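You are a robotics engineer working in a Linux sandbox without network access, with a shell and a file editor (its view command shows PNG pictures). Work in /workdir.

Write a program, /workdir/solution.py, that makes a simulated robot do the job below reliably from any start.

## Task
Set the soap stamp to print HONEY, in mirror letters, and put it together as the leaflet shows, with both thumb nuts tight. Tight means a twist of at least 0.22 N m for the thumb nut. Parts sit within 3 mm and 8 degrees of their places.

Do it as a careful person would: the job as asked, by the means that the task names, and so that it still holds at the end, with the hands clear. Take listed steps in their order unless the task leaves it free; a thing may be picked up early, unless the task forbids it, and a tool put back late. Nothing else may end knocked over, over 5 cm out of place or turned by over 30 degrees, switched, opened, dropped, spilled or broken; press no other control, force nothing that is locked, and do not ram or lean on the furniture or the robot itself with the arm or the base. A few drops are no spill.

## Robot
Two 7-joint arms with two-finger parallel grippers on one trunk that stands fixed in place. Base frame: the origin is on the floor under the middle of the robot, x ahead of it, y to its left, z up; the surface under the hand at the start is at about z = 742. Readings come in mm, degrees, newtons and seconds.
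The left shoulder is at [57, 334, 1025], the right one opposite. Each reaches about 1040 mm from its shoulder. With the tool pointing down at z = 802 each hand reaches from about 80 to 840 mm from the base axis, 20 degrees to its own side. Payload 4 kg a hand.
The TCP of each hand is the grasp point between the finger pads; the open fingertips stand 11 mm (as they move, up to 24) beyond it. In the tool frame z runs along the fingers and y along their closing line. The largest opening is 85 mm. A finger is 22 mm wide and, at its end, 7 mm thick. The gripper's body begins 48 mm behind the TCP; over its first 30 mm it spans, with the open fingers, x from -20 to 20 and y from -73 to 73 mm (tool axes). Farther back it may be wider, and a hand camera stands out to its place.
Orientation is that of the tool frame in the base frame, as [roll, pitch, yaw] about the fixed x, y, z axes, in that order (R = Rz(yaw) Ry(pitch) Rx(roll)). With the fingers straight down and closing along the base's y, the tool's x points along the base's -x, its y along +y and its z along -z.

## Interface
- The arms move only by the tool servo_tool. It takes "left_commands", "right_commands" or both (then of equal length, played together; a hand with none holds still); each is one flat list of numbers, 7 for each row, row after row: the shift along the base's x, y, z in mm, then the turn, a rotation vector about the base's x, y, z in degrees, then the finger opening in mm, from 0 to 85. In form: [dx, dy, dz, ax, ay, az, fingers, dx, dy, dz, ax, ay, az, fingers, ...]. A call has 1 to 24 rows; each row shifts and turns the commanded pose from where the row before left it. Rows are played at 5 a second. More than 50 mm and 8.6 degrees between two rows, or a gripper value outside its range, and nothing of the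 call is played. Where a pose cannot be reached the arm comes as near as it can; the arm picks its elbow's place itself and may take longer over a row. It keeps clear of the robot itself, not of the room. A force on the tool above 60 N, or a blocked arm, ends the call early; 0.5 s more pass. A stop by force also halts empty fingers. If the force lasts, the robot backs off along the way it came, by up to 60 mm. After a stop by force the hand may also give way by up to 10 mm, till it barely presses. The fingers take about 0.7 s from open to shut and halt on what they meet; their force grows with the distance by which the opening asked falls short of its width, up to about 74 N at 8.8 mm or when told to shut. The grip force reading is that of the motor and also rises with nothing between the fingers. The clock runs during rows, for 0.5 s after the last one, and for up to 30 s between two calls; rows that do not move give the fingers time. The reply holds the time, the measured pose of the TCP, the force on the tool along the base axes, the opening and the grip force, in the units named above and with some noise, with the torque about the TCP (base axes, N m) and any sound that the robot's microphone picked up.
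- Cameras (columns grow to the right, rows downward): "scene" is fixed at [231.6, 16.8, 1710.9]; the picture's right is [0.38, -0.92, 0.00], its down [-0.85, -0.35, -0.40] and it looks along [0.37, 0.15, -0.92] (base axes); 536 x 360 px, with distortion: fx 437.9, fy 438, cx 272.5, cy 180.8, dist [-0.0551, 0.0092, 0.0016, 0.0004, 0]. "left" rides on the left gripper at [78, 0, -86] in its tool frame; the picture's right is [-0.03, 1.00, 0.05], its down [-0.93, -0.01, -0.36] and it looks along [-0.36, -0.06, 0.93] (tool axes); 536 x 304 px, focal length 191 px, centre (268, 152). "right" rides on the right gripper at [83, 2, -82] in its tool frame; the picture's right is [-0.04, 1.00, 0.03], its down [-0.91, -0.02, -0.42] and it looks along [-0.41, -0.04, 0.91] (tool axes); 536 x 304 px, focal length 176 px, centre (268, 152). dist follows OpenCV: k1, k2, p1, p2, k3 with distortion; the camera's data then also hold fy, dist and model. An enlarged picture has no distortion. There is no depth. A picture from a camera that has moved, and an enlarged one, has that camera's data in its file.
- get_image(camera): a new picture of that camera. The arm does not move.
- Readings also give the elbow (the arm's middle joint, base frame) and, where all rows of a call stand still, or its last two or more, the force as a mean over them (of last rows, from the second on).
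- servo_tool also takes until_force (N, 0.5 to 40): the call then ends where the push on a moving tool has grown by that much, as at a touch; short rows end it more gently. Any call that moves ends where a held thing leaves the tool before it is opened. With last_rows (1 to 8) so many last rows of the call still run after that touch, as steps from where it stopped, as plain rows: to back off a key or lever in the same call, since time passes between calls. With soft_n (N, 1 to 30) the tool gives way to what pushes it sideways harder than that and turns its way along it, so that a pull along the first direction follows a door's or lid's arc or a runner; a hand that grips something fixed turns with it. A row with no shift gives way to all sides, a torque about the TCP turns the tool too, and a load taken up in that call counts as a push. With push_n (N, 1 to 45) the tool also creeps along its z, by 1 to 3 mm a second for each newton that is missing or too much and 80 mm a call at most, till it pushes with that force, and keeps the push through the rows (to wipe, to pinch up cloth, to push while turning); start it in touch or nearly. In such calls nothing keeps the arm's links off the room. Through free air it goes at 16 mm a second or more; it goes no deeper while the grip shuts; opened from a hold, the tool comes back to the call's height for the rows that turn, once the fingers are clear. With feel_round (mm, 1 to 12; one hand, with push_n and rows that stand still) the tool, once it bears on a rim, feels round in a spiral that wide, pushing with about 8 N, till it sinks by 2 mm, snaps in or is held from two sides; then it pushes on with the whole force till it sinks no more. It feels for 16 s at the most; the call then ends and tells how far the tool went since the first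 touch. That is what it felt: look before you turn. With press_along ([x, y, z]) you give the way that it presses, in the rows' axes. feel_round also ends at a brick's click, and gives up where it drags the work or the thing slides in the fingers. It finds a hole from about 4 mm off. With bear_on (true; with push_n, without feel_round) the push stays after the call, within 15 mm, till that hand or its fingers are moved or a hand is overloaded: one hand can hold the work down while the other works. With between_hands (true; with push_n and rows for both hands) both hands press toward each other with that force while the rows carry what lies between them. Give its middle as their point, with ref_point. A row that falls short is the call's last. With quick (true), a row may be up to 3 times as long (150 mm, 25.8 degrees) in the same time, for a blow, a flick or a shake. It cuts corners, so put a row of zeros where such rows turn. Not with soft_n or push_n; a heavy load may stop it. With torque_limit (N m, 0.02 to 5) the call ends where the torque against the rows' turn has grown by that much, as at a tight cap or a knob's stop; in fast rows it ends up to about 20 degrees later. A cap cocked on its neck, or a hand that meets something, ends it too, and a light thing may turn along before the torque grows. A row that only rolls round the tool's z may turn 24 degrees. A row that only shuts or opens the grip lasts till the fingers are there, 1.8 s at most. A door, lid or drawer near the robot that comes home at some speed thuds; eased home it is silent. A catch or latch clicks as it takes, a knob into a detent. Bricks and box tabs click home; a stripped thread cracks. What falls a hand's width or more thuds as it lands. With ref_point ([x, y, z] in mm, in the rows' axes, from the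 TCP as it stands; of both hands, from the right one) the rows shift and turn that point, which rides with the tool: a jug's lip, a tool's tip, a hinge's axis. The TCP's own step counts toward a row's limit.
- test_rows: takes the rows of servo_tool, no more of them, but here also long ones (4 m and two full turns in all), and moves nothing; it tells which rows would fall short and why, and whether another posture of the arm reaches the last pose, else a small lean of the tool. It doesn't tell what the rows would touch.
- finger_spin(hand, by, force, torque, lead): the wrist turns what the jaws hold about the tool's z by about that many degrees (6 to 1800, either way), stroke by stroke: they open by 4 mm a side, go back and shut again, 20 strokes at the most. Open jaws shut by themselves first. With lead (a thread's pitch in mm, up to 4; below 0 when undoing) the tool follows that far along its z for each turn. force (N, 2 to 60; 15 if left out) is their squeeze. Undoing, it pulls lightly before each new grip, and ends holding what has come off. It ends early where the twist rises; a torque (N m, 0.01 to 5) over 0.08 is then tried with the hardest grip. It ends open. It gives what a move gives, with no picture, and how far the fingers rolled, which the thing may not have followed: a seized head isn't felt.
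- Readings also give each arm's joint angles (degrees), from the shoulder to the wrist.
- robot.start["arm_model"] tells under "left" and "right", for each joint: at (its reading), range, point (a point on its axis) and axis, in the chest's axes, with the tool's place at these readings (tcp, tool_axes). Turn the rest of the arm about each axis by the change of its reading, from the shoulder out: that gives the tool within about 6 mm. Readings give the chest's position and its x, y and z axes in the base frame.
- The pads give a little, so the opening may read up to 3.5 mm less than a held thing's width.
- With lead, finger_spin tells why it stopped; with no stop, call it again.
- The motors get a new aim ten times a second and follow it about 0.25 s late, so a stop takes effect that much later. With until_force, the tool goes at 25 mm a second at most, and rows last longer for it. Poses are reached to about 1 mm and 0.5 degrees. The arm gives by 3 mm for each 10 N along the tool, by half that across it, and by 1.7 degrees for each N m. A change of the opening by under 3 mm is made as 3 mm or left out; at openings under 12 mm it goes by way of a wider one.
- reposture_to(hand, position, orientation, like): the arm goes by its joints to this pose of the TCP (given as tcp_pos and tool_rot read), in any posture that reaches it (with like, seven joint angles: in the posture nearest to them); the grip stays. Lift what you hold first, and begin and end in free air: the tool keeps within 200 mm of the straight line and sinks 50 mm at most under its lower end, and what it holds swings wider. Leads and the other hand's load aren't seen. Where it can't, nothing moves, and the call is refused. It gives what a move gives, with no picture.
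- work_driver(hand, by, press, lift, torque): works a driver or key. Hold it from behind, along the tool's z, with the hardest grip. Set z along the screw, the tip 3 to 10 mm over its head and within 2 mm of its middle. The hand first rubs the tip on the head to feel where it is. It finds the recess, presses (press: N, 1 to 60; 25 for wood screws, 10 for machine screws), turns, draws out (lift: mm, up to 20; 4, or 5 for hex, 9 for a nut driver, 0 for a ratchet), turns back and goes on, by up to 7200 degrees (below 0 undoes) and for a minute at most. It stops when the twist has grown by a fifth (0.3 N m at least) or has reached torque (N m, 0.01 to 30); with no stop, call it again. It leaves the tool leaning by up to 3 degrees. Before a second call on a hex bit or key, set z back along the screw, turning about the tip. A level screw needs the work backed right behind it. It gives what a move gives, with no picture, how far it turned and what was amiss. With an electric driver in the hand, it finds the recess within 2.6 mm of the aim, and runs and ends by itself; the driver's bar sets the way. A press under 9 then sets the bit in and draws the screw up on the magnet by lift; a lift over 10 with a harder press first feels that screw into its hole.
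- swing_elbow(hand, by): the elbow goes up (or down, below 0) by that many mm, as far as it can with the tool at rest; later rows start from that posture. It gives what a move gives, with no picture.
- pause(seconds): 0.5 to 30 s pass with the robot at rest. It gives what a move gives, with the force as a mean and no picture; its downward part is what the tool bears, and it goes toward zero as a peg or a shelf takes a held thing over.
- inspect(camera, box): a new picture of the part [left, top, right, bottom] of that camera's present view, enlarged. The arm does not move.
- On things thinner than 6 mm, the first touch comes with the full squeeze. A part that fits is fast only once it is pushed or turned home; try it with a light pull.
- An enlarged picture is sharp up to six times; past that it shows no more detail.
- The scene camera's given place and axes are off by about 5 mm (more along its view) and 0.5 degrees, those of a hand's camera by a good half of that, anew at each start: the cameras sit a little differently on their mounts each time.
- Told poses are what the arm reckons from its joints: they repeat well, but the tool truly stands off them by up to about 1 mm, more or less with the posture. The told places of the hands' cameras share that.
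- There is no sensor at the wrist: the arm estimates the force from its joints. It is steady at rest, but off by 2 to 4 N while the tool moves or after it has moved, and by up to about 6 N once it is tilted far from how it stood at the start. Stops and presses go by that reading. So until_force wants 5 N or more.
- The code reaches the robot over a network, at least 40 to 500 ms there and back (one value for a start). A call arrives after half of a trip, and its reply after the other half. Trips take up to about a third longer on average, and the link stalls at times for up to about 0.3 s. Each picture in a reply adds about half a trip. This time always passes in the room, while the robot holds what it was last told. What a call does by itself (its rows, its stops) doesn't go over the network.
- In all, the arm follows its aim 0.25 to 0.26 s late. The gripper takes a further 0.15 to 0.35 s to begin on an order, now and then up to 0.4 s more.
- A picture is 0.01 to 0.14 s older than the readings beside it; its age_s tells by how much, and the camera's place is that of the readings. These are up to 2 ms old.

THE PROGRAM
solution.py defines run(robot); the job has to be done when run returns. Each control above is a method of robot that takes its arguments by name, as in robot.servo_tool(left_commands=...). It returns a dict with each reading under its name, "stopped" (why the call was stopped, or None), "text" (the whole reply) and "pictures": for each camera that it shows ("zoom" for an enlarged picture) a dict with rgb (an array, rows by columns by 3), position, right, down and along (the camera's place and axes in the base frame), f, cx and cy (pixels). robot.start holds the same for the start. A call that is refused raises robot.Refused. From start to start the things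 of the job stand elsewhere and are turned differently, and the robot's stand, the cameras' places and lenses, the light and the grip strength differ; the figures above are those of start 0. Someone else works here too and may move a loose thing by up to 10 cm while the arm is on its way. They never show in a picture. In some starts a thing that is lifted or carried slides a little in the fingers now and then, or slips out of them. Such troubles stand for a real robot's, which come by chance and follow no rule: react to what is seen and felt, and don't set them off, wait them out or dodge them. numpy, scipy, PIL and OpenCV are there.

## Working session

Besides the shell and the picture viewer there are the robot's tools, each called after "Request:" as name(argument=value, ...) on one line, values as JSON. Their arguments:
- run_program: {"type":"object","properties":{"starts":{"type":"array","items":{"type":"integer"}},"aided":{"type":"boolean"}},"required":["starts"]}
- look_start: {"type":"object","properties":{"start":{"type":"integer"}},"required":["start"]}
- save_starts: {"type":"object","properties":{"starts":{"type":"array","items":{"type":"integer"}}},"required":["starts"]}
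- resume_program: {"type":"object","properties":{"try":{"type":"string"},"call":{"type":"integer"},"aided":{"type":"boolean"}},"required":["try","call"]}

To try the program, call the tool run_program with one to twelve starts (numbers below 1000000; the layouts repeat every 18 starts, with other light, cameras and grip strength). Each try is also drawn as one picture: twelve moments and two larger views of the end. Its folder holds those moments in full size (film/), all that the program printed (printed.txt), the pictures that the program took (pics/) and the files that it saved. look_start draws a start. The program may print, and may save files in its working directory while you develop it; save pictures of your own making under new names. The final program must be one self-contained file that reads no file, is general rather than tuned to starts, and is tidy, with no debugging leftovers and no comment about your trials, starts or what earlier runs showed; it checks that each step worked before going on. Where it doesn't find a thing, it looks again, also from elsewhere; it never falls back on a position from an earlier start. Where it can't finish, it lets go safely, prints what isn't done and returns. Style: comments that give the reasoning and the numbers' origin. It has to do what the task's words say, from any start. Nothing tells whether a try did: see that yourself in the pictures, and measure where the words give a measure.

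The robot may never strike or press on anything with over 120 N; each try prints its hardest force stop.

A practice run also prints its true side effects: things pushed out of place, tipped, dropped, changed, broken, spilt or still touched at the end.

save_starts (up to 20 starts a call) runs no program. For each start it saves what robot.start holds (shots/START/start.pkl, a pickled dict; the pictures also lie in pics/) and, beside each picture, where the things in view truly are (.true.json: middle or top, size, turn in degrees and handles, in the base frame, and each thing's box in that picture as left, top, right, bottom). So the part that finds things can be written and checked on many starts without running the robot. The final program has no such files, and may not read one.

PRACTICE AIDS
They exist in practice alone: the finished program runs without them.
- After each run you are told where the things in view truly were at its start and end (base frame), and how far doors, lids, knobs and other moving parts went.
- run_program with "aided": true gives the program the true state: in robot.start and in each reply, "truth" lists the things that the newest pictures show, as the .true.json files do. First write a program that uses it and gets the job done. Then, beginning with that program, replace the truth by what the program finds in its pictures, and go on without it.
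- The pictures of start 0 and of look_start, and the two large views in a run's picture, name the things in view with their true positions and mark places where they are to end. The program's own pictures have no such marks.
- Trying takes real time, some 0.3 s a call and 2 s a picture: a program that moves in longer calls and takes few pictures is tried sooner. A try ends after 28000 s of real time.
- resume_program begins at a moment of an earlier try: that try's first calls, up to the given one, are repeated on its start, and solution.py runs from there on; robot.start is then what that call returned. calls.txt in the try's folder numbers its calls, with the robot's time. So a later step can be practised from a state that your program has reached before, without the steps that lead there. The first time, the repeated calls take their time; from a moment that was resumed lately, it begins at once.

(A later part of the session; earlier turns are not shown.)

View /workdir/runs/030_start62/film.png

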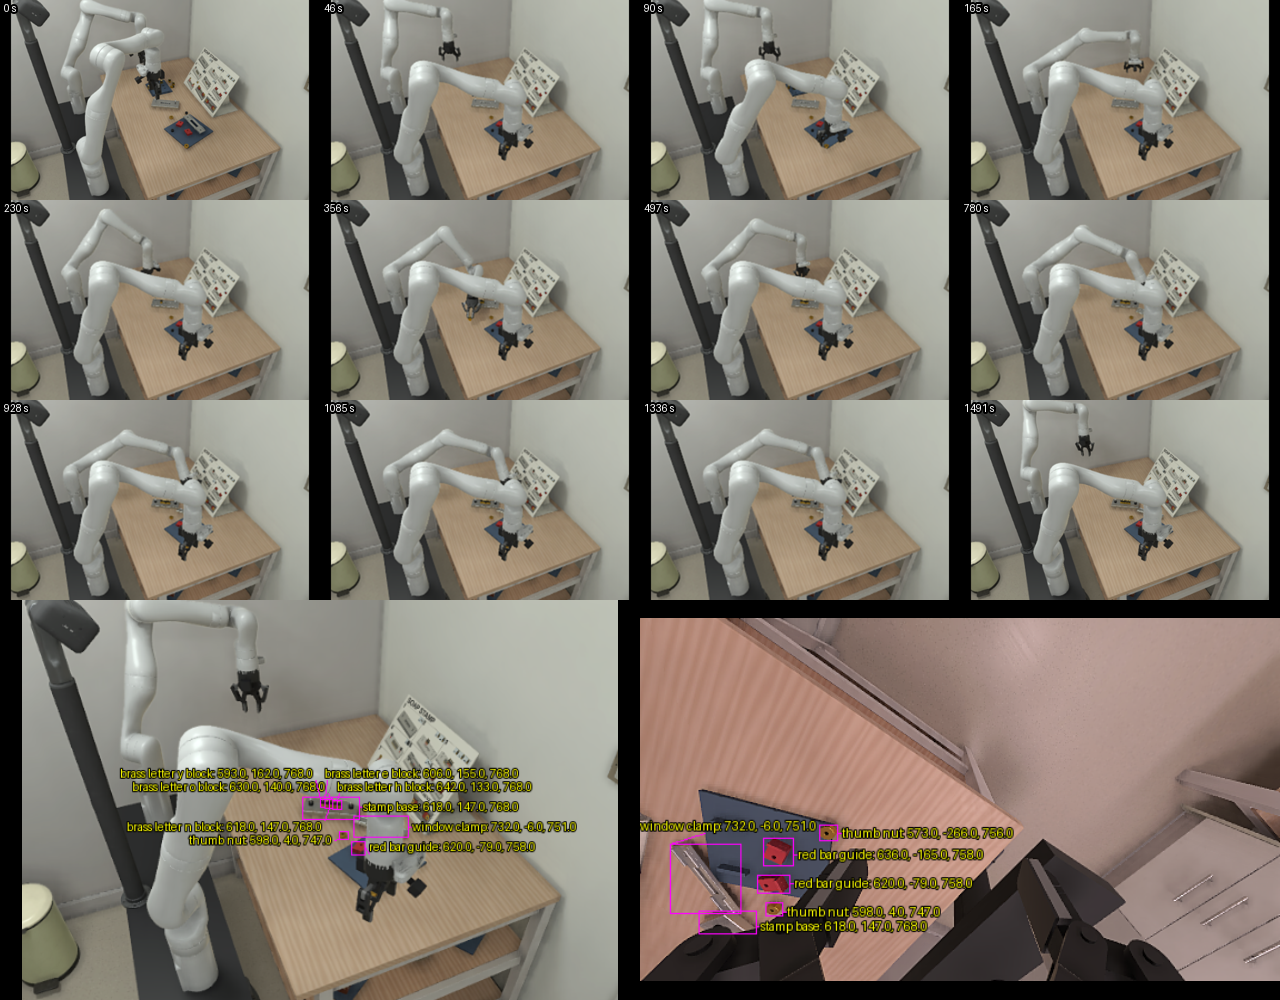

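```bash
cd /workdir && wc -l src/*.py && cat src/60_planning.py
```

```text
   90 src/10_geometry.py
  202 src/20_shapes.py
  287 src/30_vision.py
  252 src/40_finding.py
  213 src/50_arm.py
  133 src/60_planning.py
  184 src/70_bench.py
  337 src/80_job.py
 1698 total
# ---------------------------------------------------------------------------
# Choosing the hand and the grip, and any stops on the table that are needed
# to stand a part up, to take it another way or to pass it to the other hand
# ---------------------------------------------------------------------------

PLAY = 8  # the fingers open this much wider than a part, to take it and to let it go
CARRY = 95  # a part is carried this high over the table, which clears the studs by 30 mm

# across: the closing line; spot: what the fingers aim at; depths: how far their tips go past it, best first;
# tilts: about the closing line; offsets: of the fingers along their width; cost: how poor a hold it is.
Hold = collections.namedtuple("Hold", "across width spot depths tilts offsets cost")
ANY_TILT, SLIGHT_TILT = range(-180, 180, 15), (0, -7, 7, -15, 15, -30, 30)
HOLDS = {
    # A finger is wider than a block: set 4.7 mm aside, it stays 2 mm clear of the next block in the row.
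    BLOCK: [Hold(Y, 16, (0, 0, 27), (4.8, 3, 1), SLIGHT_TILT, (0, -4.7, 4.7), 0),
            Hold(Y, 22, (0, 0, 16), (3, -1, -3), ANY_TILT, (0,), 0),
            Hold(X, 14, (0, 0, 16), (3, -1), ANY_TILT, (0,), 0.3),
            Hold(Z, 35, (0, 0, 17.5), (3, -1), range(-180, 180, 30), (0,), 2)],
    SPACER: [Hold(Y, 20, (0, 0, 6.5), (3.5, 1, -2.5), ANY_TILT, (0, -5, 5), 0),
             Hold(Z, 13, (0, 0, 6.5), (4, 0), range(-180, 180, 30), (0, -5, 5), 1)],
    CLAMP: [Hold(Y, 50, (0, 0, 3), (6, 1.5), SLIGHT_TILT, (0, -25, 25), 0)],
    GUIDE: [Hold(Y, 36, (-13, 0, 6), (3, 0, -1.5), ANY_TILT, (0,), 0),
            Hold(X, 48, (-12, 0, 6), (3, -1), ANY_TILT, (0,), 1),
            Hold(Z, 11, (-12, 0, 5.5), (3,), ANY_TILT, (0,), 1)],
    NUT: [Hold(Y - 0.268 * X, NUT_WIDTH, (0, 0, 10.5), (2.5, 0, -2.5), ANY_TILT, (0,), 0),
          Hold(Z, 16, (0, 0, 8), (6,), range(-180, 180, 30), (0,), 1)],
}
Grasp = collections.namedtuple("Grasp", "T width cost")  # T: the tool's pose in the part's frame
Transfer = collections.namedtuple("Transfer", "arm part grasp target final")


@functools.cache
def hand_points(opening):
    """Points on the hand, in the tool's frame, and the room that each is to keep."""
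    parts = [(part, room) for shape, room in ((PAD, 0.4), (KNUCKLE, 1.5)) for part in fingers(shape, pose(), opening)]
    clouds = [(carry(part.T, np.r_[part.shape.skin[:, 0], part.shape.edges[::2, 0]]), room)
              for part, room in parts + [(Thing(PALM, pose()), 4)]]
    return np.vstack([points for points, _ in clouds]), np.concatenate([np.full(len(p), room) for p, room in clouds])


def clearance(T, openings, things, table=-np.inf):
    """The room (up to 10 mm) that the hand at T has to spare from the things and the table."""
    least = 10
    for opening in openings:
        points, room = hand_points(round(opening, 1))
        points = carry(T, points)
        least = min(least, (points[:, 2] - room).min() - table - 0.8)
        for thing in things:
            corners = thing.corners()
            near = ((points > corners.min(0) - 14) & (points < corners.max(0) + 14)).all(1)
            if near.any():
                least = min(least, (thing.gap(points[near]) - room[near]).min())
    return least


@functools.cache
def grasps_of(shape, size):
    grasps = []
    for hold in HOLDS[shape]:
        down = -X if hold.across @ Z else -Z
        straight = frame(np.multiply(hold.spot, size), np.cross(hold.across, down), down)
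        width = hold.width * size
        for tilt, flip, offset, depth in itertools.product(hold.tilts, (0, 180), hold.offsets, hold.depths):
            T = straight @ turned(Y * tilt) @ turned(Z * flip) @ pose([offset, 0, depth * size - fingertip(width)])
            if clearance(T, [width + 2], [Thing(shape, pose(), size)]) > 0.3:
                cost = hold.cost + 0.2 * (hold.depths[0] - depth) + 0.03 * abs(offset)
                grasps.append(Grasp(T, width, cost))
    return grasps


def alike(thing):
    """The thing at all poses in which it is the same."""
    period = 360 if thing.letter in tuple("EYKL") else KINDS[thing.shape].period
    ends = [thing.T] + [thing.at(pose(2 * SPACER.middle, X * 180))] * (thing.shape is SPACER)
    return [thing.moved(T @ turned(Z * turn)) for T in ends for turn in range(0, 360, period)]


def set_aside(part, spot, ups):
    """The part in all ways that it could be put down at the spot."""
    return [part.moved(resting(part.shape, part.size, up, yaw, spot).T) for up in ups for yaw in range(0, 360, 30)]


def plan_transfer(arms, part, goals, obstacles, spot, upright=False):
    """The first of the cheapest series of transfers that brings the part to one of the goals.

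    spot is free table for stops on the way; upright demands a vertical tool at the goal.
    """
    grasps = grasps_of(part.shape, part.size)
    starts = alike(part)
    ups = {BLOCK: [Z, X, -X, Y, -Y], SPACER: [Z], CLAMP: [Z], GUIDE: [Z, Y, -Y, X], NUT: [Z, X + 0.268 * Y]}[part.shape]
    places = starts + goals + set_aside(part, spot, ups)
    ends = len(starts) + len(goals)
    tools = np.array([place.T for place in places])[:, None] @ np.array([grasp.T for grasp in grasps])
    aloft = raised(tools, np.array([[spot[2] + CARRY - place.bottom()] for place in places]))
    tilt = np.degrees(np.arccos(np.clip(-tools[..., 2, 2], -1, 1)))
    allowed = (tilt < 62) & (abs(tools[..., 2, 1]) < 0.55)
    if upright:
        allowed[len(starts):ends] &= tilt[len(starts):ends] < 2

    # cost[place, arm, grasp]. Obstacles take long to check, so that is done only for what is about to be chosen.
    cost = np.full((len(places), len(arms), len(grasps)), np.inf)
    for a, arm in enumerate(arms):
        joints, spare = arm.posture(aloft[allowed], tools[allowed])
        far = norm(tools[allowed][:, :2, 3] - arm.shoulder[:2], axis=1)
        effort = (15 - spare) / 10 + ramp(far, 550, 800) + tilt[allowed] / 40 + abs(joints[:, 6]) / 400
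        cost[:, a][allowed] = np.where(spare > 0, effort, np.inf)
    cost += [grasp.cost for grasp in grasps]
    checked = set()
    while True:
        still_to_go = np.full(len(places), np.inf)
        still_to_go[len(starts):ends] = 0
        for _ in range(4):
            onward = (cost + still_to_go[:, None, None])[len(starts):]
            totals = cost + onward.min(0) + 6  # a transfer more weighs as much as several awkward grips
            still_to_go = np.minimum(still_to_go, totals.min((1, 2)))
        here, series = still_to_go[:len(starts)].argmin(), []
        if still_to_go[here] == np.inf:
            raise Setback(f"no hand can take the {named(part)} to its place")
        while still_to_go[here] > 0:
            a, g = np.unravel_index(totals[here].argmin(), cost.shape[1:])
            there = len(starts) + onward[:, a, g].argmin()
            series.append((here, there, a, g))
            here = there
        unchecked = {(place, g) for *pair, _, g in series for place in pair} - checked
        if not unchecked:
            here, there, a, g = series[0]
            return Transfer(arms[a], places[here], grasps[g], places[there], there < ends)
        for place, g in unchecked:
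            room = clearance(tools[place, g], [grasps[g].width - 2, grasps[g].width + PLAY], obstacles, spot[2])
            cost[place, :, g] += ramp(room, 3, 0) if room > 0 else np.inf
        checked |= unchecked
```

```bash
cd /workdir && cat src/80_job.py
```

```text
# ---------------------------------------------------------------------------
# The job
# ---------------------------------------------------------------------------

# Places in the base's frame, in the leaflet's order. Mirrored, the word runs from right to left.
# entry: the height at which the part's foot meets its pocket or stud. A nut first rests on the stud's chamfer.
Seat = collections.namedtuple("Seat", "shape letter x z yaw entry")
SEATS = ([Seat(BLOCK, letter, (i - 2) * POCKET_PITCH, 12.3, 0, BASE_TOP) for i, letter in enumerate("HONEY"[::-1])]
         + [Seat(SPACER, None, x, BASE_TOP, 0, STUD_TOP) for x in (-STUD_X, STUD_X)]
         + [Seat(CLAMP, None, 0, 33, 0, STUD_TOP)]
         + [Seat(GUIDE, None, x, 39, 180 * (x < 0), STUD_TOP) for x in (-STUD_X, STUD_X)]
         + [Seat(NUT, None, x, 59, 0, STUD_TOP) for x in (-STUD_X, STUD_X)])
NUT_HOME = 51  # the nut's foot on the guide
NUT_GRIP = 60  # the fingertips that turn a nut stay just over the guide's lip
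SNUG = 0.08  # N m; much more than that would spin the whole stamp on a smooth table
TIGHT = 0.32  # N m: 0.22 is asked for, and the wrist's reading errs by about 0.1
# From snug on, until the nut feels tight: degrees (each adds 0.015 to 0.03 N m), and the share of the grip's force
# with which the hand presses the stamp down meanwhile. From about 0.4 on, the pads may slide down the nut.
NIPS = [(27, 0.2), (5, 0.25), (4, 0.3), (4, 0.35)]
SQUEEZE = 7  # mm under a part's width, which is about 60 N
LEEWAY = 2.5  # mm; the task allows 3
SEEN = 0.25  # from close by, a part's likeness is 0.4 or more, and that of an empty place under 0.2
MAX_DRAG = 44  # the base has to end within 50 mm of where it stood
MAX_TURN = 4  # degrees of a nip that may be lost by the stamp turning along
FLATS = np.arange(15, 360, 30)  # the tool's turns at which it is square to a nut's twelve flats
PROUD = 3.2  # a part that is in feels up to 2 mm too high; the lowest rim, the clamp's rail, is 5 mm high
MAX_LIFTS, MAX_LOOKS = 80, 6  # lifts in all (12 would do), and looks over the table between two of them


class Job(Bench):
    lifts = looks = 0
    wound = 0  # degrees by which the part that was set in last has been turned

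    def sits(self, part, seat):
        """Whether the part is in the seat; a nut may be anywhere on its thread."""
        misses = np.array([step_between(goal.T, part.T) for goal in alike(self.seated(seat))])
        if seat.shape is NUT:
            misses[:, 2], misses[:, 5] = np.maximum(misses[:, 2], 0), 0
        return part.score > SEEN and any(norm(miss[:3]) < LEEWAY and norm(miss[3:]) < 8 for miss in misses)

    def lift_of(self, part):
        return self.table + CARRY - part.bottom()

    def examine(self, arm, part, poses):
        """Looks at a loose part from the tool poses, and corrects where it is taken to be."""
        others, views, seen = self.things(part), [], part
        for T in poses:
            arm.move(T)
            views.append(arm.look(part.corners(), 10))
            guess = search([seen], views, others, 1, grid(around(5, 1), around(5, 1), [0]))
            seen = best_fit(guess, views, others, reaches=(1, 0.7, 0.5, 0.4), rise=0)
            if likeness(seen, views[-1:], others, 1.2)[0] < SEEN or norm(seen.middle() - part.middle()) > 4:
                raise Setback(f"the {named(part)} is not where it should be")
        if not taken(np.r_[seen.middle()[:2], self.table], [self.base]):
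            seen = second_opinion(seen, views, others)
        if part.shape is BLOCK:
            seen = read_letter(seen, views, others)
        part.T, part.letter, part.score = seen.T, seen.letter, seen.score

    def pick(self, arm, part, grasp):
        """Lifts the part, unless a close look at it calls for another plan."""
        lift, before = self.lift_of(part), copy.copy(part)
        self.hover(arm, part.T @ grasp.T, lift)
        arm.grip(grasp.width + 40)  # out of the camera's way
        self.examine(arm, part, [raised(part.T @ grasp.T, height) for height in (lift, min(lift, 45))])
        if before.score < SEEN or part.letter != before.letter or norm(step_between(before.T, part.T)[3:]) > 20:
            return False
        arm.grip(grasp.width + PLAY)
        if arm.lower(part.T @ grasp.T, 8) > 2:
            raise Setback(f"the fingers met something on their way to the {named(part)}")
        arm.clasp(named(part), grasp.width, SQUEEZE)
        self.loose.remove(part)
        self.lifts, self.looks = self.lifts + 1, 0
        arm.hold(part, grasp, self.things())
        arm.move(raised(arm.T, 12), 3)
        arm.move(raised(arm.T, lift - 12))
        return True

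    def let_go(self, arm, level):
        """Opens the fingers, draws the hand up and sees that the part stays where it is, its origin at that level."""
        part, arm.held = levelled(arm.load()), None
        part.T[2, 3] = level
        self.loose.append(part)
        arm.grip(arm.width + PLAY)
        poses = [raised(arm.T, height) for height in (35, max(60, self.lift_of(part)))]
        arm.move(poses[0], 6)
        arm.grip(arm.width + 30)
        self.examine(arm, part, poses)
        return part

    def put_down(self, arm, target):
        self.hover(arm, target.T @ inv(arm.held.T), self.lift_of(target))
        arm.look_past_load(target.corners())
        arm.settle(raised(target.T @ inv(arm.held.T), 40))
        if arm.lower(raised(target.T @ inv(arm.held.T), -3), 6) > 8:
            self.wood[np.hypot(CHART_X[:, None] - target.T[0, 3], CHART_Y - target.T[1, 3]) < 30] = 0
            raise Setback(f"something lies where the {named(target)} was to be put down")
        self.let_go(arm, target.T[2, 3])

    def insert(self, arm, target, seat):
        """Sets the held part into its seat. One that will not go in is put aside, to be taken afresh."""
        def tool(height):
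            return raised(self.base.T @ local @ inv(arm.held.T), height)

        local, entry = inv(self.base.T) @ target.T, (seat.entry - seat.z) * self.base.size
        lift = self.lift_of(target)
        views = [self.sight_base(arm, tool(0), lift)]
        arm.move(tool(lift))
        for nudge in 1.5 * np.array([0 * X, 0 * X, Y, -Y, X, -X]):  # the chamfers catch a part from about that far
            arm.move(tool(entry + 10))
            views.append(arm.look_past_load(carry(self.base.placing(), BASE_DETAILS.corners)))
            self.base = self.refit(self.base, views)
            aside = pose(self.base.T[:3, :3] @ nudge)
            arm.settle(aside @ tool(entry + 4))
            # A stop on a chamfer passes once the part has slid down it, so the hand presses a second time.
            if any(arm.lower(aside @ tool(-4), 12) < 4 + PROUD for _ in range(2)):
                self.wound = 0
                if not self.sits(self.let_go(arm, target.T[2, 3]), seat):
                    raise Setback(f"the {named(seat)} does not sit right")
                return
            arm.move(raised(arm.T, tool(entry + 10)[2, 3] - arm.T[2, 3]), 3)
            views = []
        arm.move(tool(lift))
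        self.put_aside(arm)

    def sight_base(self, arm, T, lift):
        """Brings the load over the base and sees whether this has shifted. A wide load is first held aside."""
        aside = unit(T[:3, 1] * (1 - Z)) * 60 * (arm.held.shape.radius > 30)
        self.hover(arm, pose(aside * np.sign(aside @ (arm.shoulder - T[:3, 3]))) @ T, lift)
        view = arm.look_past_load(self.base.corners())
        seen = self.seek_base([self.base], [view])
        shift = norm(step_between(T, seen.T @ inv(self.base.T) @ T)[:3])
        if seen.score < 0.4 or shift > 7:  # where it is, the score is 0.6 or more
            raise Setback("the stamp base is not where it was")
        if shift > 1.5:  # less than that may be the error of a single view
            self.base = seen
        return view

    def put_aside(self, arm):
        part = arm.load()
        spot = self.free_spot(part)
        self.put_down(arm, part.moved(pose(spot - np.r_[part.middle()[:2], part.bottom()]) @ part.T))

    def over_base(self, arms, x, height, yaws=FLATS):
        """The best way to hold a tool upright at that point of the base: room to spare, arm and tool pose."""
        options = []
        for arm, yaw in itertools.product(arms, yaws):
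            T = self.base.at(fingers_down([x, 0, height], yaw))
            joints, spare = arm.posture(raised(T, 75), T)
            options.append((spare - abs(joints[6]) / 100 - norm(T[:3, 3] - arm.T[:3, 3]) / 200, arm, T))
        return max(options, key=lambda option: option[0])

    def reach_for_stamp(self, arm, T, opening):
        self.hover(arm, T, 55)
        arm.grip(opening)
        if arm.lower(T, 8) > 2:
            raise Setback("the fingers met something on their way to the stamp")

    def leave_stamp(self, arm, motions):
        """Takes the hands off the stamp and finds it again, after about one of these motions."""
        arm.move(raised(arm.T, 70))
        self.back_off()
        self.make_way(arm)
        guesses = [self.base.moved(motion @ self.base.T) for motion in motions]
        self.base = self.seek_base(guesses, [arm.look(np.vstack([guess.corners() for guess in guesses]), 10)])

    def drag(self, arm, T, width, motion):
        """Takes the stamp with the tool at T, where it is that wide, and slides it over the table."""
        self.reach_for_stamp(arm, T, width + 22)
        arm.clasp("stamp", width)
        arm.move(motion @ arm.T, 2)
        arm.grip(70)
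        self.leave_stamp(arm, [motion])

    def draw_base_nearer(self):
        """Nuts are turned with the tool upright. If a stud is too far out for that, the base is drawn by the other."""
        studs = [self.over_base(self.arms, x, STUD_TOP) for x in (-STUD_X, STUD_X)]
        (spare, _, far), (_, arm, near) = sorted(studs, key=lambda option: option[0])
        pull = unit(near[:3, 3] - far[:3, 3])
        way = 0
        rim = carry(self.base.placing(), BASE.skin[:, 0])
        while (norm(self.base.T[:3, 3] + (way + 2) * pull - self.origin) <= MAX_DRAG
               and all(thing.gap(rim + (way + 2) * pull).min() > min(2, thing.gap(rim).min() - 1)
                       for thing in self.fixtures + self.loose)):
            way += 2
        if spare <= 0 and way >= 6:
            self.drag(arm, near, STUD_WIDTH, pose(way * pull))

    def turns_along(self, arm, stud):
        """Whether the stamp has turned with the nut, as on a smooth table. If so, it is set back by its clamp."""
        before = self.base.T
        self.leave_stamp(arm, [pose(stud, -Z * turn) @ pose(-stud) for turn in (0, 11, 22)])
        if angle(before[:3, 0], self.base.T[:3, 0]) < MAX_TURN:
            return False
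        width = HOLDS[CLAMP][0].width * self.base.size
        _, arm, T = self.over_base(self.arms, 0, BASE_TOP + 10, (0, 180))  # the fingertips reach 3 mm under the clamp
        self.drag(arm, raised(T, fingertip(width)), width, before @ inv(self.base.T))
        return True

    def holds_on_stud(self, x):
        """Leaning tool poses with the pads' lower corners on the stud at x, or on its nut; and the width there."""
        last = self.mounted[-1]
        width, height = (NUT_WIDTH, STUD_TOP + 2) if last.shape is NUT else (STUD_WIDTH, STUD_TOP - 2.5)
        leans = [turned(Y * side * tilt) @ pose([side * 6, 0, 5 - fingertip(width)])
                 for side in (-1, 1) for tilt in (40, 48, 56)]
        return [self.base.at(fingers_down([x, 0, height], yaw)) @ lean
                for yaw in FLATS + heading(last.T[:, 0]) for lean in leans], width * self.base.size

    def steady(self, x):
        """Has a hand hold the stud at x, out of the way of the other at the other stud. Returns that one, if any."""
        (holds, width), options = self.holds_on_stud(x), []
        for helper, arm in (self.arms, self.arms[::-1]):
            spare, _, T = self.over_base([arm], -x, NUT_GRIP)
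            for hold in holds:
                room = min(spare, clearance(hold, [width], [Thing(SWEEP, T)])) + 6  # both have that much in hand
                room = min(room, helper.posture(raised(hold, 55), hold)[1],
                           clearance(hold, [width + PLAY], self.fixtures + self.loose))
                apart = distance.cdist(arm.line_to(T), helper.line_to(hold)).min()
                if room > 0 and apart > 180:  # an arm is 130 mm thick
                    options.append((room + min(apart, 220) / 10 - hold[2, 2], helper, hold, arm))
        if not options:
            return None
        _, helper, hold, arm = max(options, key=lambda option: option[0])
        self.reach_for_stamp(helper, hold, width + PLAY)
        helper.clasp("stamp", width, 3)  # lightly, lest the pads turn a nut
        self.helper = helper
        return arm

    def nip(self, arm, T, width, nips):
        """Turns the nut by set angles until it feels tight, and tells whether it does."""
        def twist_after(degrees, share):
            rows = [np.zeros(6)] * 6 + [np.r_[0, 0, 0, -Z * degrees / 10]] * 10
            arm.play(rows, push_n=float(np.clip(share * arm.squeeze, 1, 30)))
            return arm.twist

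        unwound = arm.T @ turned(-Z * arm.side * 30 * round(arm.joints[6] / 30))  # by whole flats
        arm.move(frame(T[:3, 3], unwound[:3, 0], -Z))
        arm.clasp("thumb nut", width)
        tight = any(twist_after(*nip) > TIGHT for nip in nips)
        arm.play([np.zeros(6)] * 12, push_n=1)  # eases off, or the open hand would spring down
        arm.grip(width + PLAY)
        return tight

    def screw_down(self, arms, nut, seat):
        """Runs the nut down until it is snug, and nips it up. Tells if it felt tight, and if the stamp gave way."""
        _, arm, T = self.over_base(arms, seat.x, NUT_GRIP)
        width = NUT_WIDTH * nut.size
        T = raised(T, fingertip(width))
        self.reach_for_stamp(arm, T, width + PLAY)
        if self.wound:  # on a nut that is snug already, the wrist would feel no rise and spin the stamp
            self.nip(arm, T, width, [(-80, 0.3)])
        for _ in range(6):  # two turns at a time; the way down is five to eight
            arm.settle(frame(T[:3, 3] + 1.5 * Z, arm.T[:3, 0], -Z))
            reply = arm.call("finger_spin", hand=arm.name, by=720, force=20, torque=SNUG, lead=1)
            self.wound += reply["fingers rolled"]
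            if reply["stopped"]:
                break
        if "torque asked for" not in (reply["stopped"] or "") or self.wound < 3 * 360:
            raise Setback("the thumb nut does not run home")
        tight = self.nip(arm, T, width, NIPS)
        nut.T = frame(carry(self.base.placing(), [seat.x, 0, NUT_HOME]), arm.T[:3, 0], Z) @ turned(Z * FLATS[0])
        return tight, self.turns_along(arm, T[:3, 3])

    def tighten(self, nut, seat):
        """A stamp that gives way limits the twist, so the nut is then done over with the other hand's help."""
        tight, gave_way = self.screw_down(self.arms, nut, seat)
        if gave_way and (arm := self.steady(-seat.x)):
            tight, _ = self.screw_down([arm], nut, seat)
        if not tight:
            raise Setback("the thumb nut does not get tight")

    def advance(self, seat):
        """Takes one step toward filling the seat."""
        fitting = [part for part in self.loose if part.shape is seat.shape and part.letter == seat.letter]
        unread = [part for part in self.loose if part.shape is seat.shape and not part.letter]
        for part in fitting:
            if self.sits(part, seat):
                if seat.shape is NUT:
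                    self.tighten(part, seat)
                self.loose.remove(part)
                self.mounted.append(part.moved(inv(self.base.T) @ part.T))
                return
        if not fitting + unread:
            raise Setback(f"the {named(seat)} is nowhere to be seen")
        if len(self.mounted) == 5:
            self.draw_base_nearer()
        part = max(fitting or unread, key=lambda t: t.score)
        spot = self.free_spot(part)
        goals = alike(self.seated(seat)) if fitting else set_aside(part, spot, [Z])
        transfer = plan_transfer(self.arms, part, goals, self.things(part), spot, seat.shape is NUT)
        part.T = transfer.part.T
        if self.pick(transfer.arm, part, transfer.grasp):
            if fitting and transfer.final:
                self.insert(transfer.arm, transfer.target, seat)
            else:
                self.put_down(transfer.arm, transfer.target)

    def back_off(self):
        """Draws the hands straight up, the one that leans under the other last, and puts down what they carry."""
        arms, self.helper = sorted(self.arms, key=lambda arm: arm is self.helper), None
        for arm in arms:
            if not arm.held and abs(arm.width - arm.opening) > 1:  # shut on something that is not to be lifted
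                arm.grip(arm.width + PLAY)
            rise = self.lift_of(arm.load()) if arm.held else self.table + CARRY + 30 - arm.T[2, 3]
            arm.move(raised(arm.T, max(0, rise)), 5)
            if arm.held:
                self.put_aside(arm)

    def assemble(self):
        """Works through the seats in their order; after any setback the table is looked over from other places."""
        shifts = itertools.cycle([(0, 0), (-30, -50), (20, 0), (-40, 20), (10, -70)])
        informed = False
        while len(self.mounted) < len(SEATS) and self.lifts < MAX_LIFTS and (informed or self.looks < MAX_LOOKS):
            seat = SEATS[len(self.mounted)]
            try:
                if not informed:
                    self.looks += 1
                    self.back_off()
                    self.survey(next(shifts), seat)
                self.advance(seat)
                informed = True
            except Setback as setback:
                print(f"Looking again: {setback}.")
                informed = False


def run(robot):
    job = Job(robot)
    job.assemble()
    try:
        job.back_off()
        for arm in job.arms:
            job.park(arm)
    except Setback as setback:
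        print(f"The hands are not clear: {setback}.")
    missing = [named(seat) for seat in SEATS[len(job.mounted):]]
    print(f"Not done: {', '.join(missing)}." if missing else "The stamp is set to HONEY and both nuts are tight.")
```

```bash
cd /workdir && cat src/10_geometry.py src/20_shapes.py
```

```text
"""Sets the soap stamp to HONEY and puts it together as its leaflet shows.

The hands' cameras look over the table, and models of the things are fitted to
the pictures. Then, in the leaflet's order, each part is looked at closely,
taken, turned upright if need be, set into its seat by touch and looked at once
more. Each nut is run down and tightened until the wrist feels the twist.
Whenever something is not as expected, the table is looked over again.
"""

import collections
import contextlib
import copy
import functools
import itertools

import cv2
import numpy as np
from numpy.linalg import inv, norm
from scipy import ndimage
from scipy.spatial import ConvexHull, distance
from scipy.spatial.transform import Rotation

# ---------------------------------------------------------------------------
# Poses (4 x 4 matrices; mm and degrees)
# ---------------------------------------------------------------------------

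X, Y, Z = np.eye(3)


def pose(shift=(0, 0, 0), turn=(0, 0, 0)):
    """Pose from a position and a rotation vector."""
    T = np.eye(4)
    T[:3, :3] = cv2.Rodrigues(np.radians(np.array(turn, float)))[0]
    T[:3, 3] = shift
    return T


def turned(turn):
    return pose(turn=turn)


def frame(origin, x, z):
    """Pose with the given z axis, and its x axis as near to x as can be."""
    T = pose(origin)
    y = unit(np.cross(z, x))
    T[:3, :3] = np.c_[np.cross(y, unit(z)), y, unit(z)]
    return T


def unit(v):
    return v / (norm(v, axis=-1, keepdims=True) + 1e-12)


def carry(T, points):
    return np.asarray(points, float) @ T[:3, :3].T + T[:3, 3]


def step_between(a, b):
    """Shift and turn (base axes) that lead from pose a to pose b."""
    turn = Rotation.from_matrix(b[:3, :3] @ a[:3, :3].T).as_rotvec(degrees=True)
    return np.r_[b[:3, 3] - a[:3, 3], turn]


def stepped(T, step):
    """Pose T after a shift and a turn about its own origin (base axes)."""
    out = turned(step[3:6]) @ T
    out[:3, 3] = T[:3, 3] + step[:3]
    return out


def raised(T, height):
    """A pose, or an array of them, moved straight up."""
    T = T.copy()
    T[..., 2, 3] += height
    return T


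def angle(a, b):
    return np.degrees(np.arccos(np.clip(unit(a) @ unit(b), -1, 1)))


def heading(v):
    return np.degrees(np.arctan2(v[1], v[0]))


def fingers_down(position, yaw):
    """Tool pose; at yaw 0 the hand's camera is on the robot's side."""
    return pose(position, Z * yaw) @ turned(Y * 180)


# ---------------------------------------------------------------------------
# Shapes. All measures were taken from enlarged pictures, for a base 200 mm
# long; the kit's actual size is one common factor, found anew on the base.
# ---------------------------------------------------------------------------

COLOURS = 6
BLACK, BRASS, RED, BLUE, GREY, NOT_WOOD = range(COLOURS)


def ring(x, radius, z, corners=24):
    a = np.arange(corners) * 2 * np.pi / corners
    return np.c_[x + radius * np.cos(a), radius * np.sin(a), np.full(corners, z)]


def oblong(x, half_x, half_y, z):
    return np.array([[-1, -1, 0], [1, -1, 0], [1, 1, 0], [-1, 1, 0]]) * [half_x, half_y, 0] + [x, 0, z]


def box(xs, ys, zs, chamfer=0):
    """Corners of a box; a single number n stands for the span from -n to n."""
    corners = np.array(list(itertools.product(*[(-s, s) if np.isscalar(s) else s for s in (xs, ys, zs)])))
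    inward = np.sign(corners.mean(0) - corners) * chamfer
    return np.unique(np.vstack([corners + inward * (1 - axis) for axis in (X, Y, Z)]), axis=0)


def drum(x, radius, bottom, top, chamfer=0, corners=24):
    levels = {(radius - chamfer, bottom), (radius, bottom + chamfer), (radius, top - chamfer), (radius - chamfer, top)}
    return np.vstack([ring(x, r, z, corners) for r, z in sorted(levels)])


def dotted(a, b, spacing):
    count = max(1, round(norm(b - a) / spacing))
    return a + np.outer((np.arange(count) + 0.5) / count, b - a)


class Shape:
    """Convex solids (colour, corners) and marks (polygons, such as the rims of holes).

    edges: rows of point, direction and the normals of the two faces that meet there.
    skin: rows of point and normal, evenly spread over the solids; colours goes with it.
    """

    def __init__(self, solids, marks=(), spacing=1.5):
        self.corners = np.vstack([corners for _, corners in solids])
        self.middle = (self.corners.min(0) + self.corners.max(0)) / 2
        self.radius = norm(self.corners - self.middle, axis=1).max()
        self.planes, edges, skin = [], [], {}
        for colour, corners in solids:
            hull = ConvexHull(corners)
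            normals = hull.equations[:, :3]
            self.planes.append(np.unique(hull.equations.round(5), axis=0))
            for i, triangle in enumerate([] if colour is None else corners[hull.simplices]):
                for k, j in enumerate(hull.neighbors[i]):
                    a, b = np.delete(triangle, k, axis=0)
                    if j > i and normals[i] @ normals[j] < 0.999:
                        edges += [(p, unit(b - a), normals[i], normals[j]) for p in dotted(a, b, spacing)]
                for end in dotted(*triangle[1:], spacing):
                    for p in dotted(triangle[0], end, spacing):
                        skin[tuple(p // (2 * spacing))] = (p, normals[i]), colour
        for mark in marks:
            for a, b in zip(mark, np.roll(mark, 1, axis=0)):
                edges += [(p, unit(b - a), Z, -Z) for p in dotted(a, b, spacing)]
        self.edges = np.array(edges)
        self.skin, self.colours = map(np.array, zip(*skin.values()))


STUD_X, STUD_TOP, STUD_WIDTH, POCKET_PITCH, BASE_TOP = 74, 60, 7.8, 15, 20
STUD_TIPS = [ring(x, 3, STUD_TOP) for x in (-STUD_X, STUD_X)]
STUDS = [(GREY, np.r_[drum(tip[:, 0].mean(), STUD_WIDTH / 2, BASE_TOP - 2, STUD_TOP - 2), tip]) for tip in STUD_TIPS]
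POCKETS = [oblong(i * POCKET_PITCH, 6.25 - c, 8.25 - c, BASE_TOP - c) for i in range(-2, 3) for c in (0, 1)]
BASE = Shape([(GREY, box(100, 40, (0, BASE_TOP), 1))] + STUDS, POCKETS, 2)
BASE_DETAILS = Shape(STUDS, POCKETS + STUD_TIPS, 1.2)  # truer to fit than the outline, whose chamfer is hard to see
BLOCK = Shape([(BRASS, box(5, 7, (0, 9), 0.5)), (BRASS, box(7, 11, (8, 21), 0.8)),
               (BLACK, box(6.5, 8, (20, 33), 0.5)), (None, box(5.2, 6.9, (32, 35)))],
              [oblong(0, 6.5, 8, 21), oblong(0, 6.2, 7.7, 33)])
SPACER = Shape([(BLACK, drum(0, 10, 0, 13, 0.5))], [ring(0, 5, z) for z in (0, 13)])
CLAMP = Shape([(GREY, box(95, 25, (0, 6), 0.5))]
              + [(GREY, box((46 * i, 90 * i), (18.3 * j, 24.6 * j), (5, 11), 0.5)) for i in (-1, 1) for j in (-1, 1)],
              [mark for z in (0, 6) for mark in (oblong(0, 38.9, 9.5, z), ring(-STUD_X, 5, z), ring(STUD_X, 5, z))], 2)
GUIDE = Shape([(RED, box((-36, 12), 18, (0, 11.5), 0.5)), (RED, box((-36, -30), 18, (0, 20), 0.5))],
              [ring(0, 5, z) for z in (0, 11.5)]
              + [np.array([(-30, -17.5, 11.5), (-30, 17.5, 11.5), (-30, 17.5, 19.7), (-30, -17.5, 19.7)])])
NUT_WIDTH = 29  # across its flats
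NUT = Shape([(BRASS, drum(0, 15, 5, 16, 0.5, corners=12)), (BRASS, drum(0, 9, 0, 6))],
            [ring(0, 4.3, z) for z in (0, 16)])
FITTINGS_BOARD = Shape([(BLUE, box(112, 117.5, (0, 8)))]
                       + [(BLUE, box((53 * i, 63 * i), (30, 90), (7, 20))) for i in (-1, 1)], spacing=4)
TYPE_BOARD = Shape([(BLUE, box(90, 85, (0, 8))), (BLUE, box(86, 77, (7, 16)))], spacing=4)
LEAFLET = Shape([(NOT_WOOD, carry(pose(Z * 4, Y * -60), box((0, 308), 215, (-4, 0)))),
                 (None, box((2, 205), 212, (0, 2)))], spacing=8)


# Centre lines of the mirrored letters, as seen from above with the block's y pointing up the page.
# On the block they span 8 x 11.4 mm, and the strokes are 2.6 mm wide.
STROKES = {
    "H": [[(-1, -1), (-1, 1)], [(1, -1), (1, 1)], [(-1, 0), (1, 0)]],
    "O": [[(np.cos(a), np.sin(a)) for a in np.linspace(0, 2 * np.pi, 17)]],
    "N": [[(1, -1), (1, 1), (-1, -1), (-1, 1)]],
    "E": [[(-1, 1), (1, 1), (1, -1), (-1, -1)], [(1, 0), (-0.6, 0)]],
    "Y": [[(-1, 1), (0, 0), (1, 1)], [(0, 0), (0, -1)]],
    "K": [[(1, -1), (1, 1)], [(-1, 1), (1, 0), (-1, -1)]],
    "L": [[(1, 1), (1, -1), (-1, -1)]],
}


def strokes(letter):
    return [pair for line in STROKES[letter]
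            for pair in itertools.pairwise(np.array([(4 * x, 5.7 * y, 35) for x, y in line]))]


def from_strokes(letter, points):
    """How far each point is from the letter's centre lines."""
    ink = np.vstack([dotted(a, b, 0.3) for a, b in strokes(letter)])
    return distance.cdist(points[:, :2], ink[:, :2]).min(1)


@functools.cache
def lettered_edges(letter):
    sides = np.array([(p + side * np.cross(Z, unit(b - a)), unit(b - a), Z, -Z)
                      for a, b in strokes(letter) for p in dotted(a, b, 1.5) for side in (-1.3, 1.3)])
    return np.r_[BLOCK.edges, sides[from_strokes(letter, sides[:, 0]) > 1.2]]


class Thing:
    """A shape at a pose."""

    def __init__(self, shape, T, size=1.0):
        self.shape, self.T, self.size = shape, T, size
        self.letter, self.score = None, 0.0

    def moved(self, T):
        other = copy.copy(self)
        other.T = T
        return other

    def edges(self):
        return lettered_edges(self.letter) if self.letter else self.shape.edges

    def placing(self):
        return self.T * [self.size, self.size, self.size, 1]

    def at(self, local):
        """The pose of a frame that is given in the shape's own measures."""
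        return pose(carry(self.placing(), local[:3, 3]) - carry(self.T, local[:3, 3])) @ self.T @ local

    def corners(self):
        return carry(self.placing(), self.shape.corners)

    def middle(self):
        return carry(self.placing(), self.shape.middle)

    def bottom(self):
        return self.corners()[:, 2].min()

    def gap(self, points):
        """About how far each point lies outside the thing (below 0: inside)."""
        local = carry(inv(self.placing()), points)
        return np.min([(local @ p[:, :3].T + p[:, 3]).max(-1) for p in self.shape.planes], axis=0) * self.size

    def struck(self, points, eye):
        """Where the eye's line to each point first meets the thing: from 0 (at the point, or nowhere) to 1."""
        back = inv(self.placing())
        points, eye = carry(back, points), carry(back, eye)
        first = np.zeros(len(points))
        for p in self.shape.planes:
            closing = p[:, :3] @ (eye - points).T + 1e-9
            crossing = -(p[:, :3] @ points.T + p[:, 3:] + 0.05) / closing
            enters = np.where(closing < 0, crossing, 0).max(0, initial=0)
            leaves = np.where(closing > 0, crossing, 1).min(0, initial=1)
            first = np.maximum(first, leaves * (enters < leaves))
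        return first

    def hides(self, points, eye):
        return self.struck(points, eye) > 0


def pad_layer(inner, outer):
    """A slice of the finger pad: 21.8 x 37.4 mm, the tip's corners rounded by 4.7."""
    bow = [(6.21 + 4.7 * np.cos(a), 4.7 * np.sin(a) - 4.7) for a in np.linspace(0, np.pi / 2, 6)]
    return np.array([(side * x, y, z) for x, z in bow + [(10.91, -37.35)] for side in (-1, 1) for y in (inner, outer)])


# A finger's origin is at the tip of its gripping face; its y points outward.
PAD = Shape([(BLACK, pad_layer(-0.08, 1.49)), (GREY, pad_layer(0, 6.55))], spacing=1.2)
KNUCKLE = Shape([(BLACK, box(7.5, (6, 13.5), (-40, -6))), (BLACK, box(15, (2, 22), (-50, -36))),
                 (BLACK, box(20, (2, 33), (-62, -44)))], spacing=3)
PALM = Shape([(BLACK, box(20, 68, (-100, -48))), (BLACK, drum(0, 38, -170, -99, corners=12)),
              (BLACK, box((-55, -30), 16, (-118, -80))), (GREY, box((0, 78), 44, (-161, -137))),
              (BLACK, box((58, 102), 20, (-116, -77), 6)), (GREY, drum(0, 48, -350, -170, corners=12))], spacing=6)
# All that a hand sweeps as it turns about its fingertips, and 15 mm more.
SWEEP = Shape([(BLACK, drum(0, 120, -200, -85)), (BLACK, drum(0, 85, -390, -55))], spacing=50)


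def fingertip(opening):
    """How far the tips stand beyond the TCP: each finger swings on a link 57.5 mm long."""
    return np.sqrt(57.49 ** 2 - (opening / 2 - 5.7) ** 2) - 33.4


def fingers(shape, T, opening):
    return [Thing(shape, T @ turned(Z * turn) @ pose([0, opening / 2, fingertip(opening)])) for turn in (0, 180)]
```

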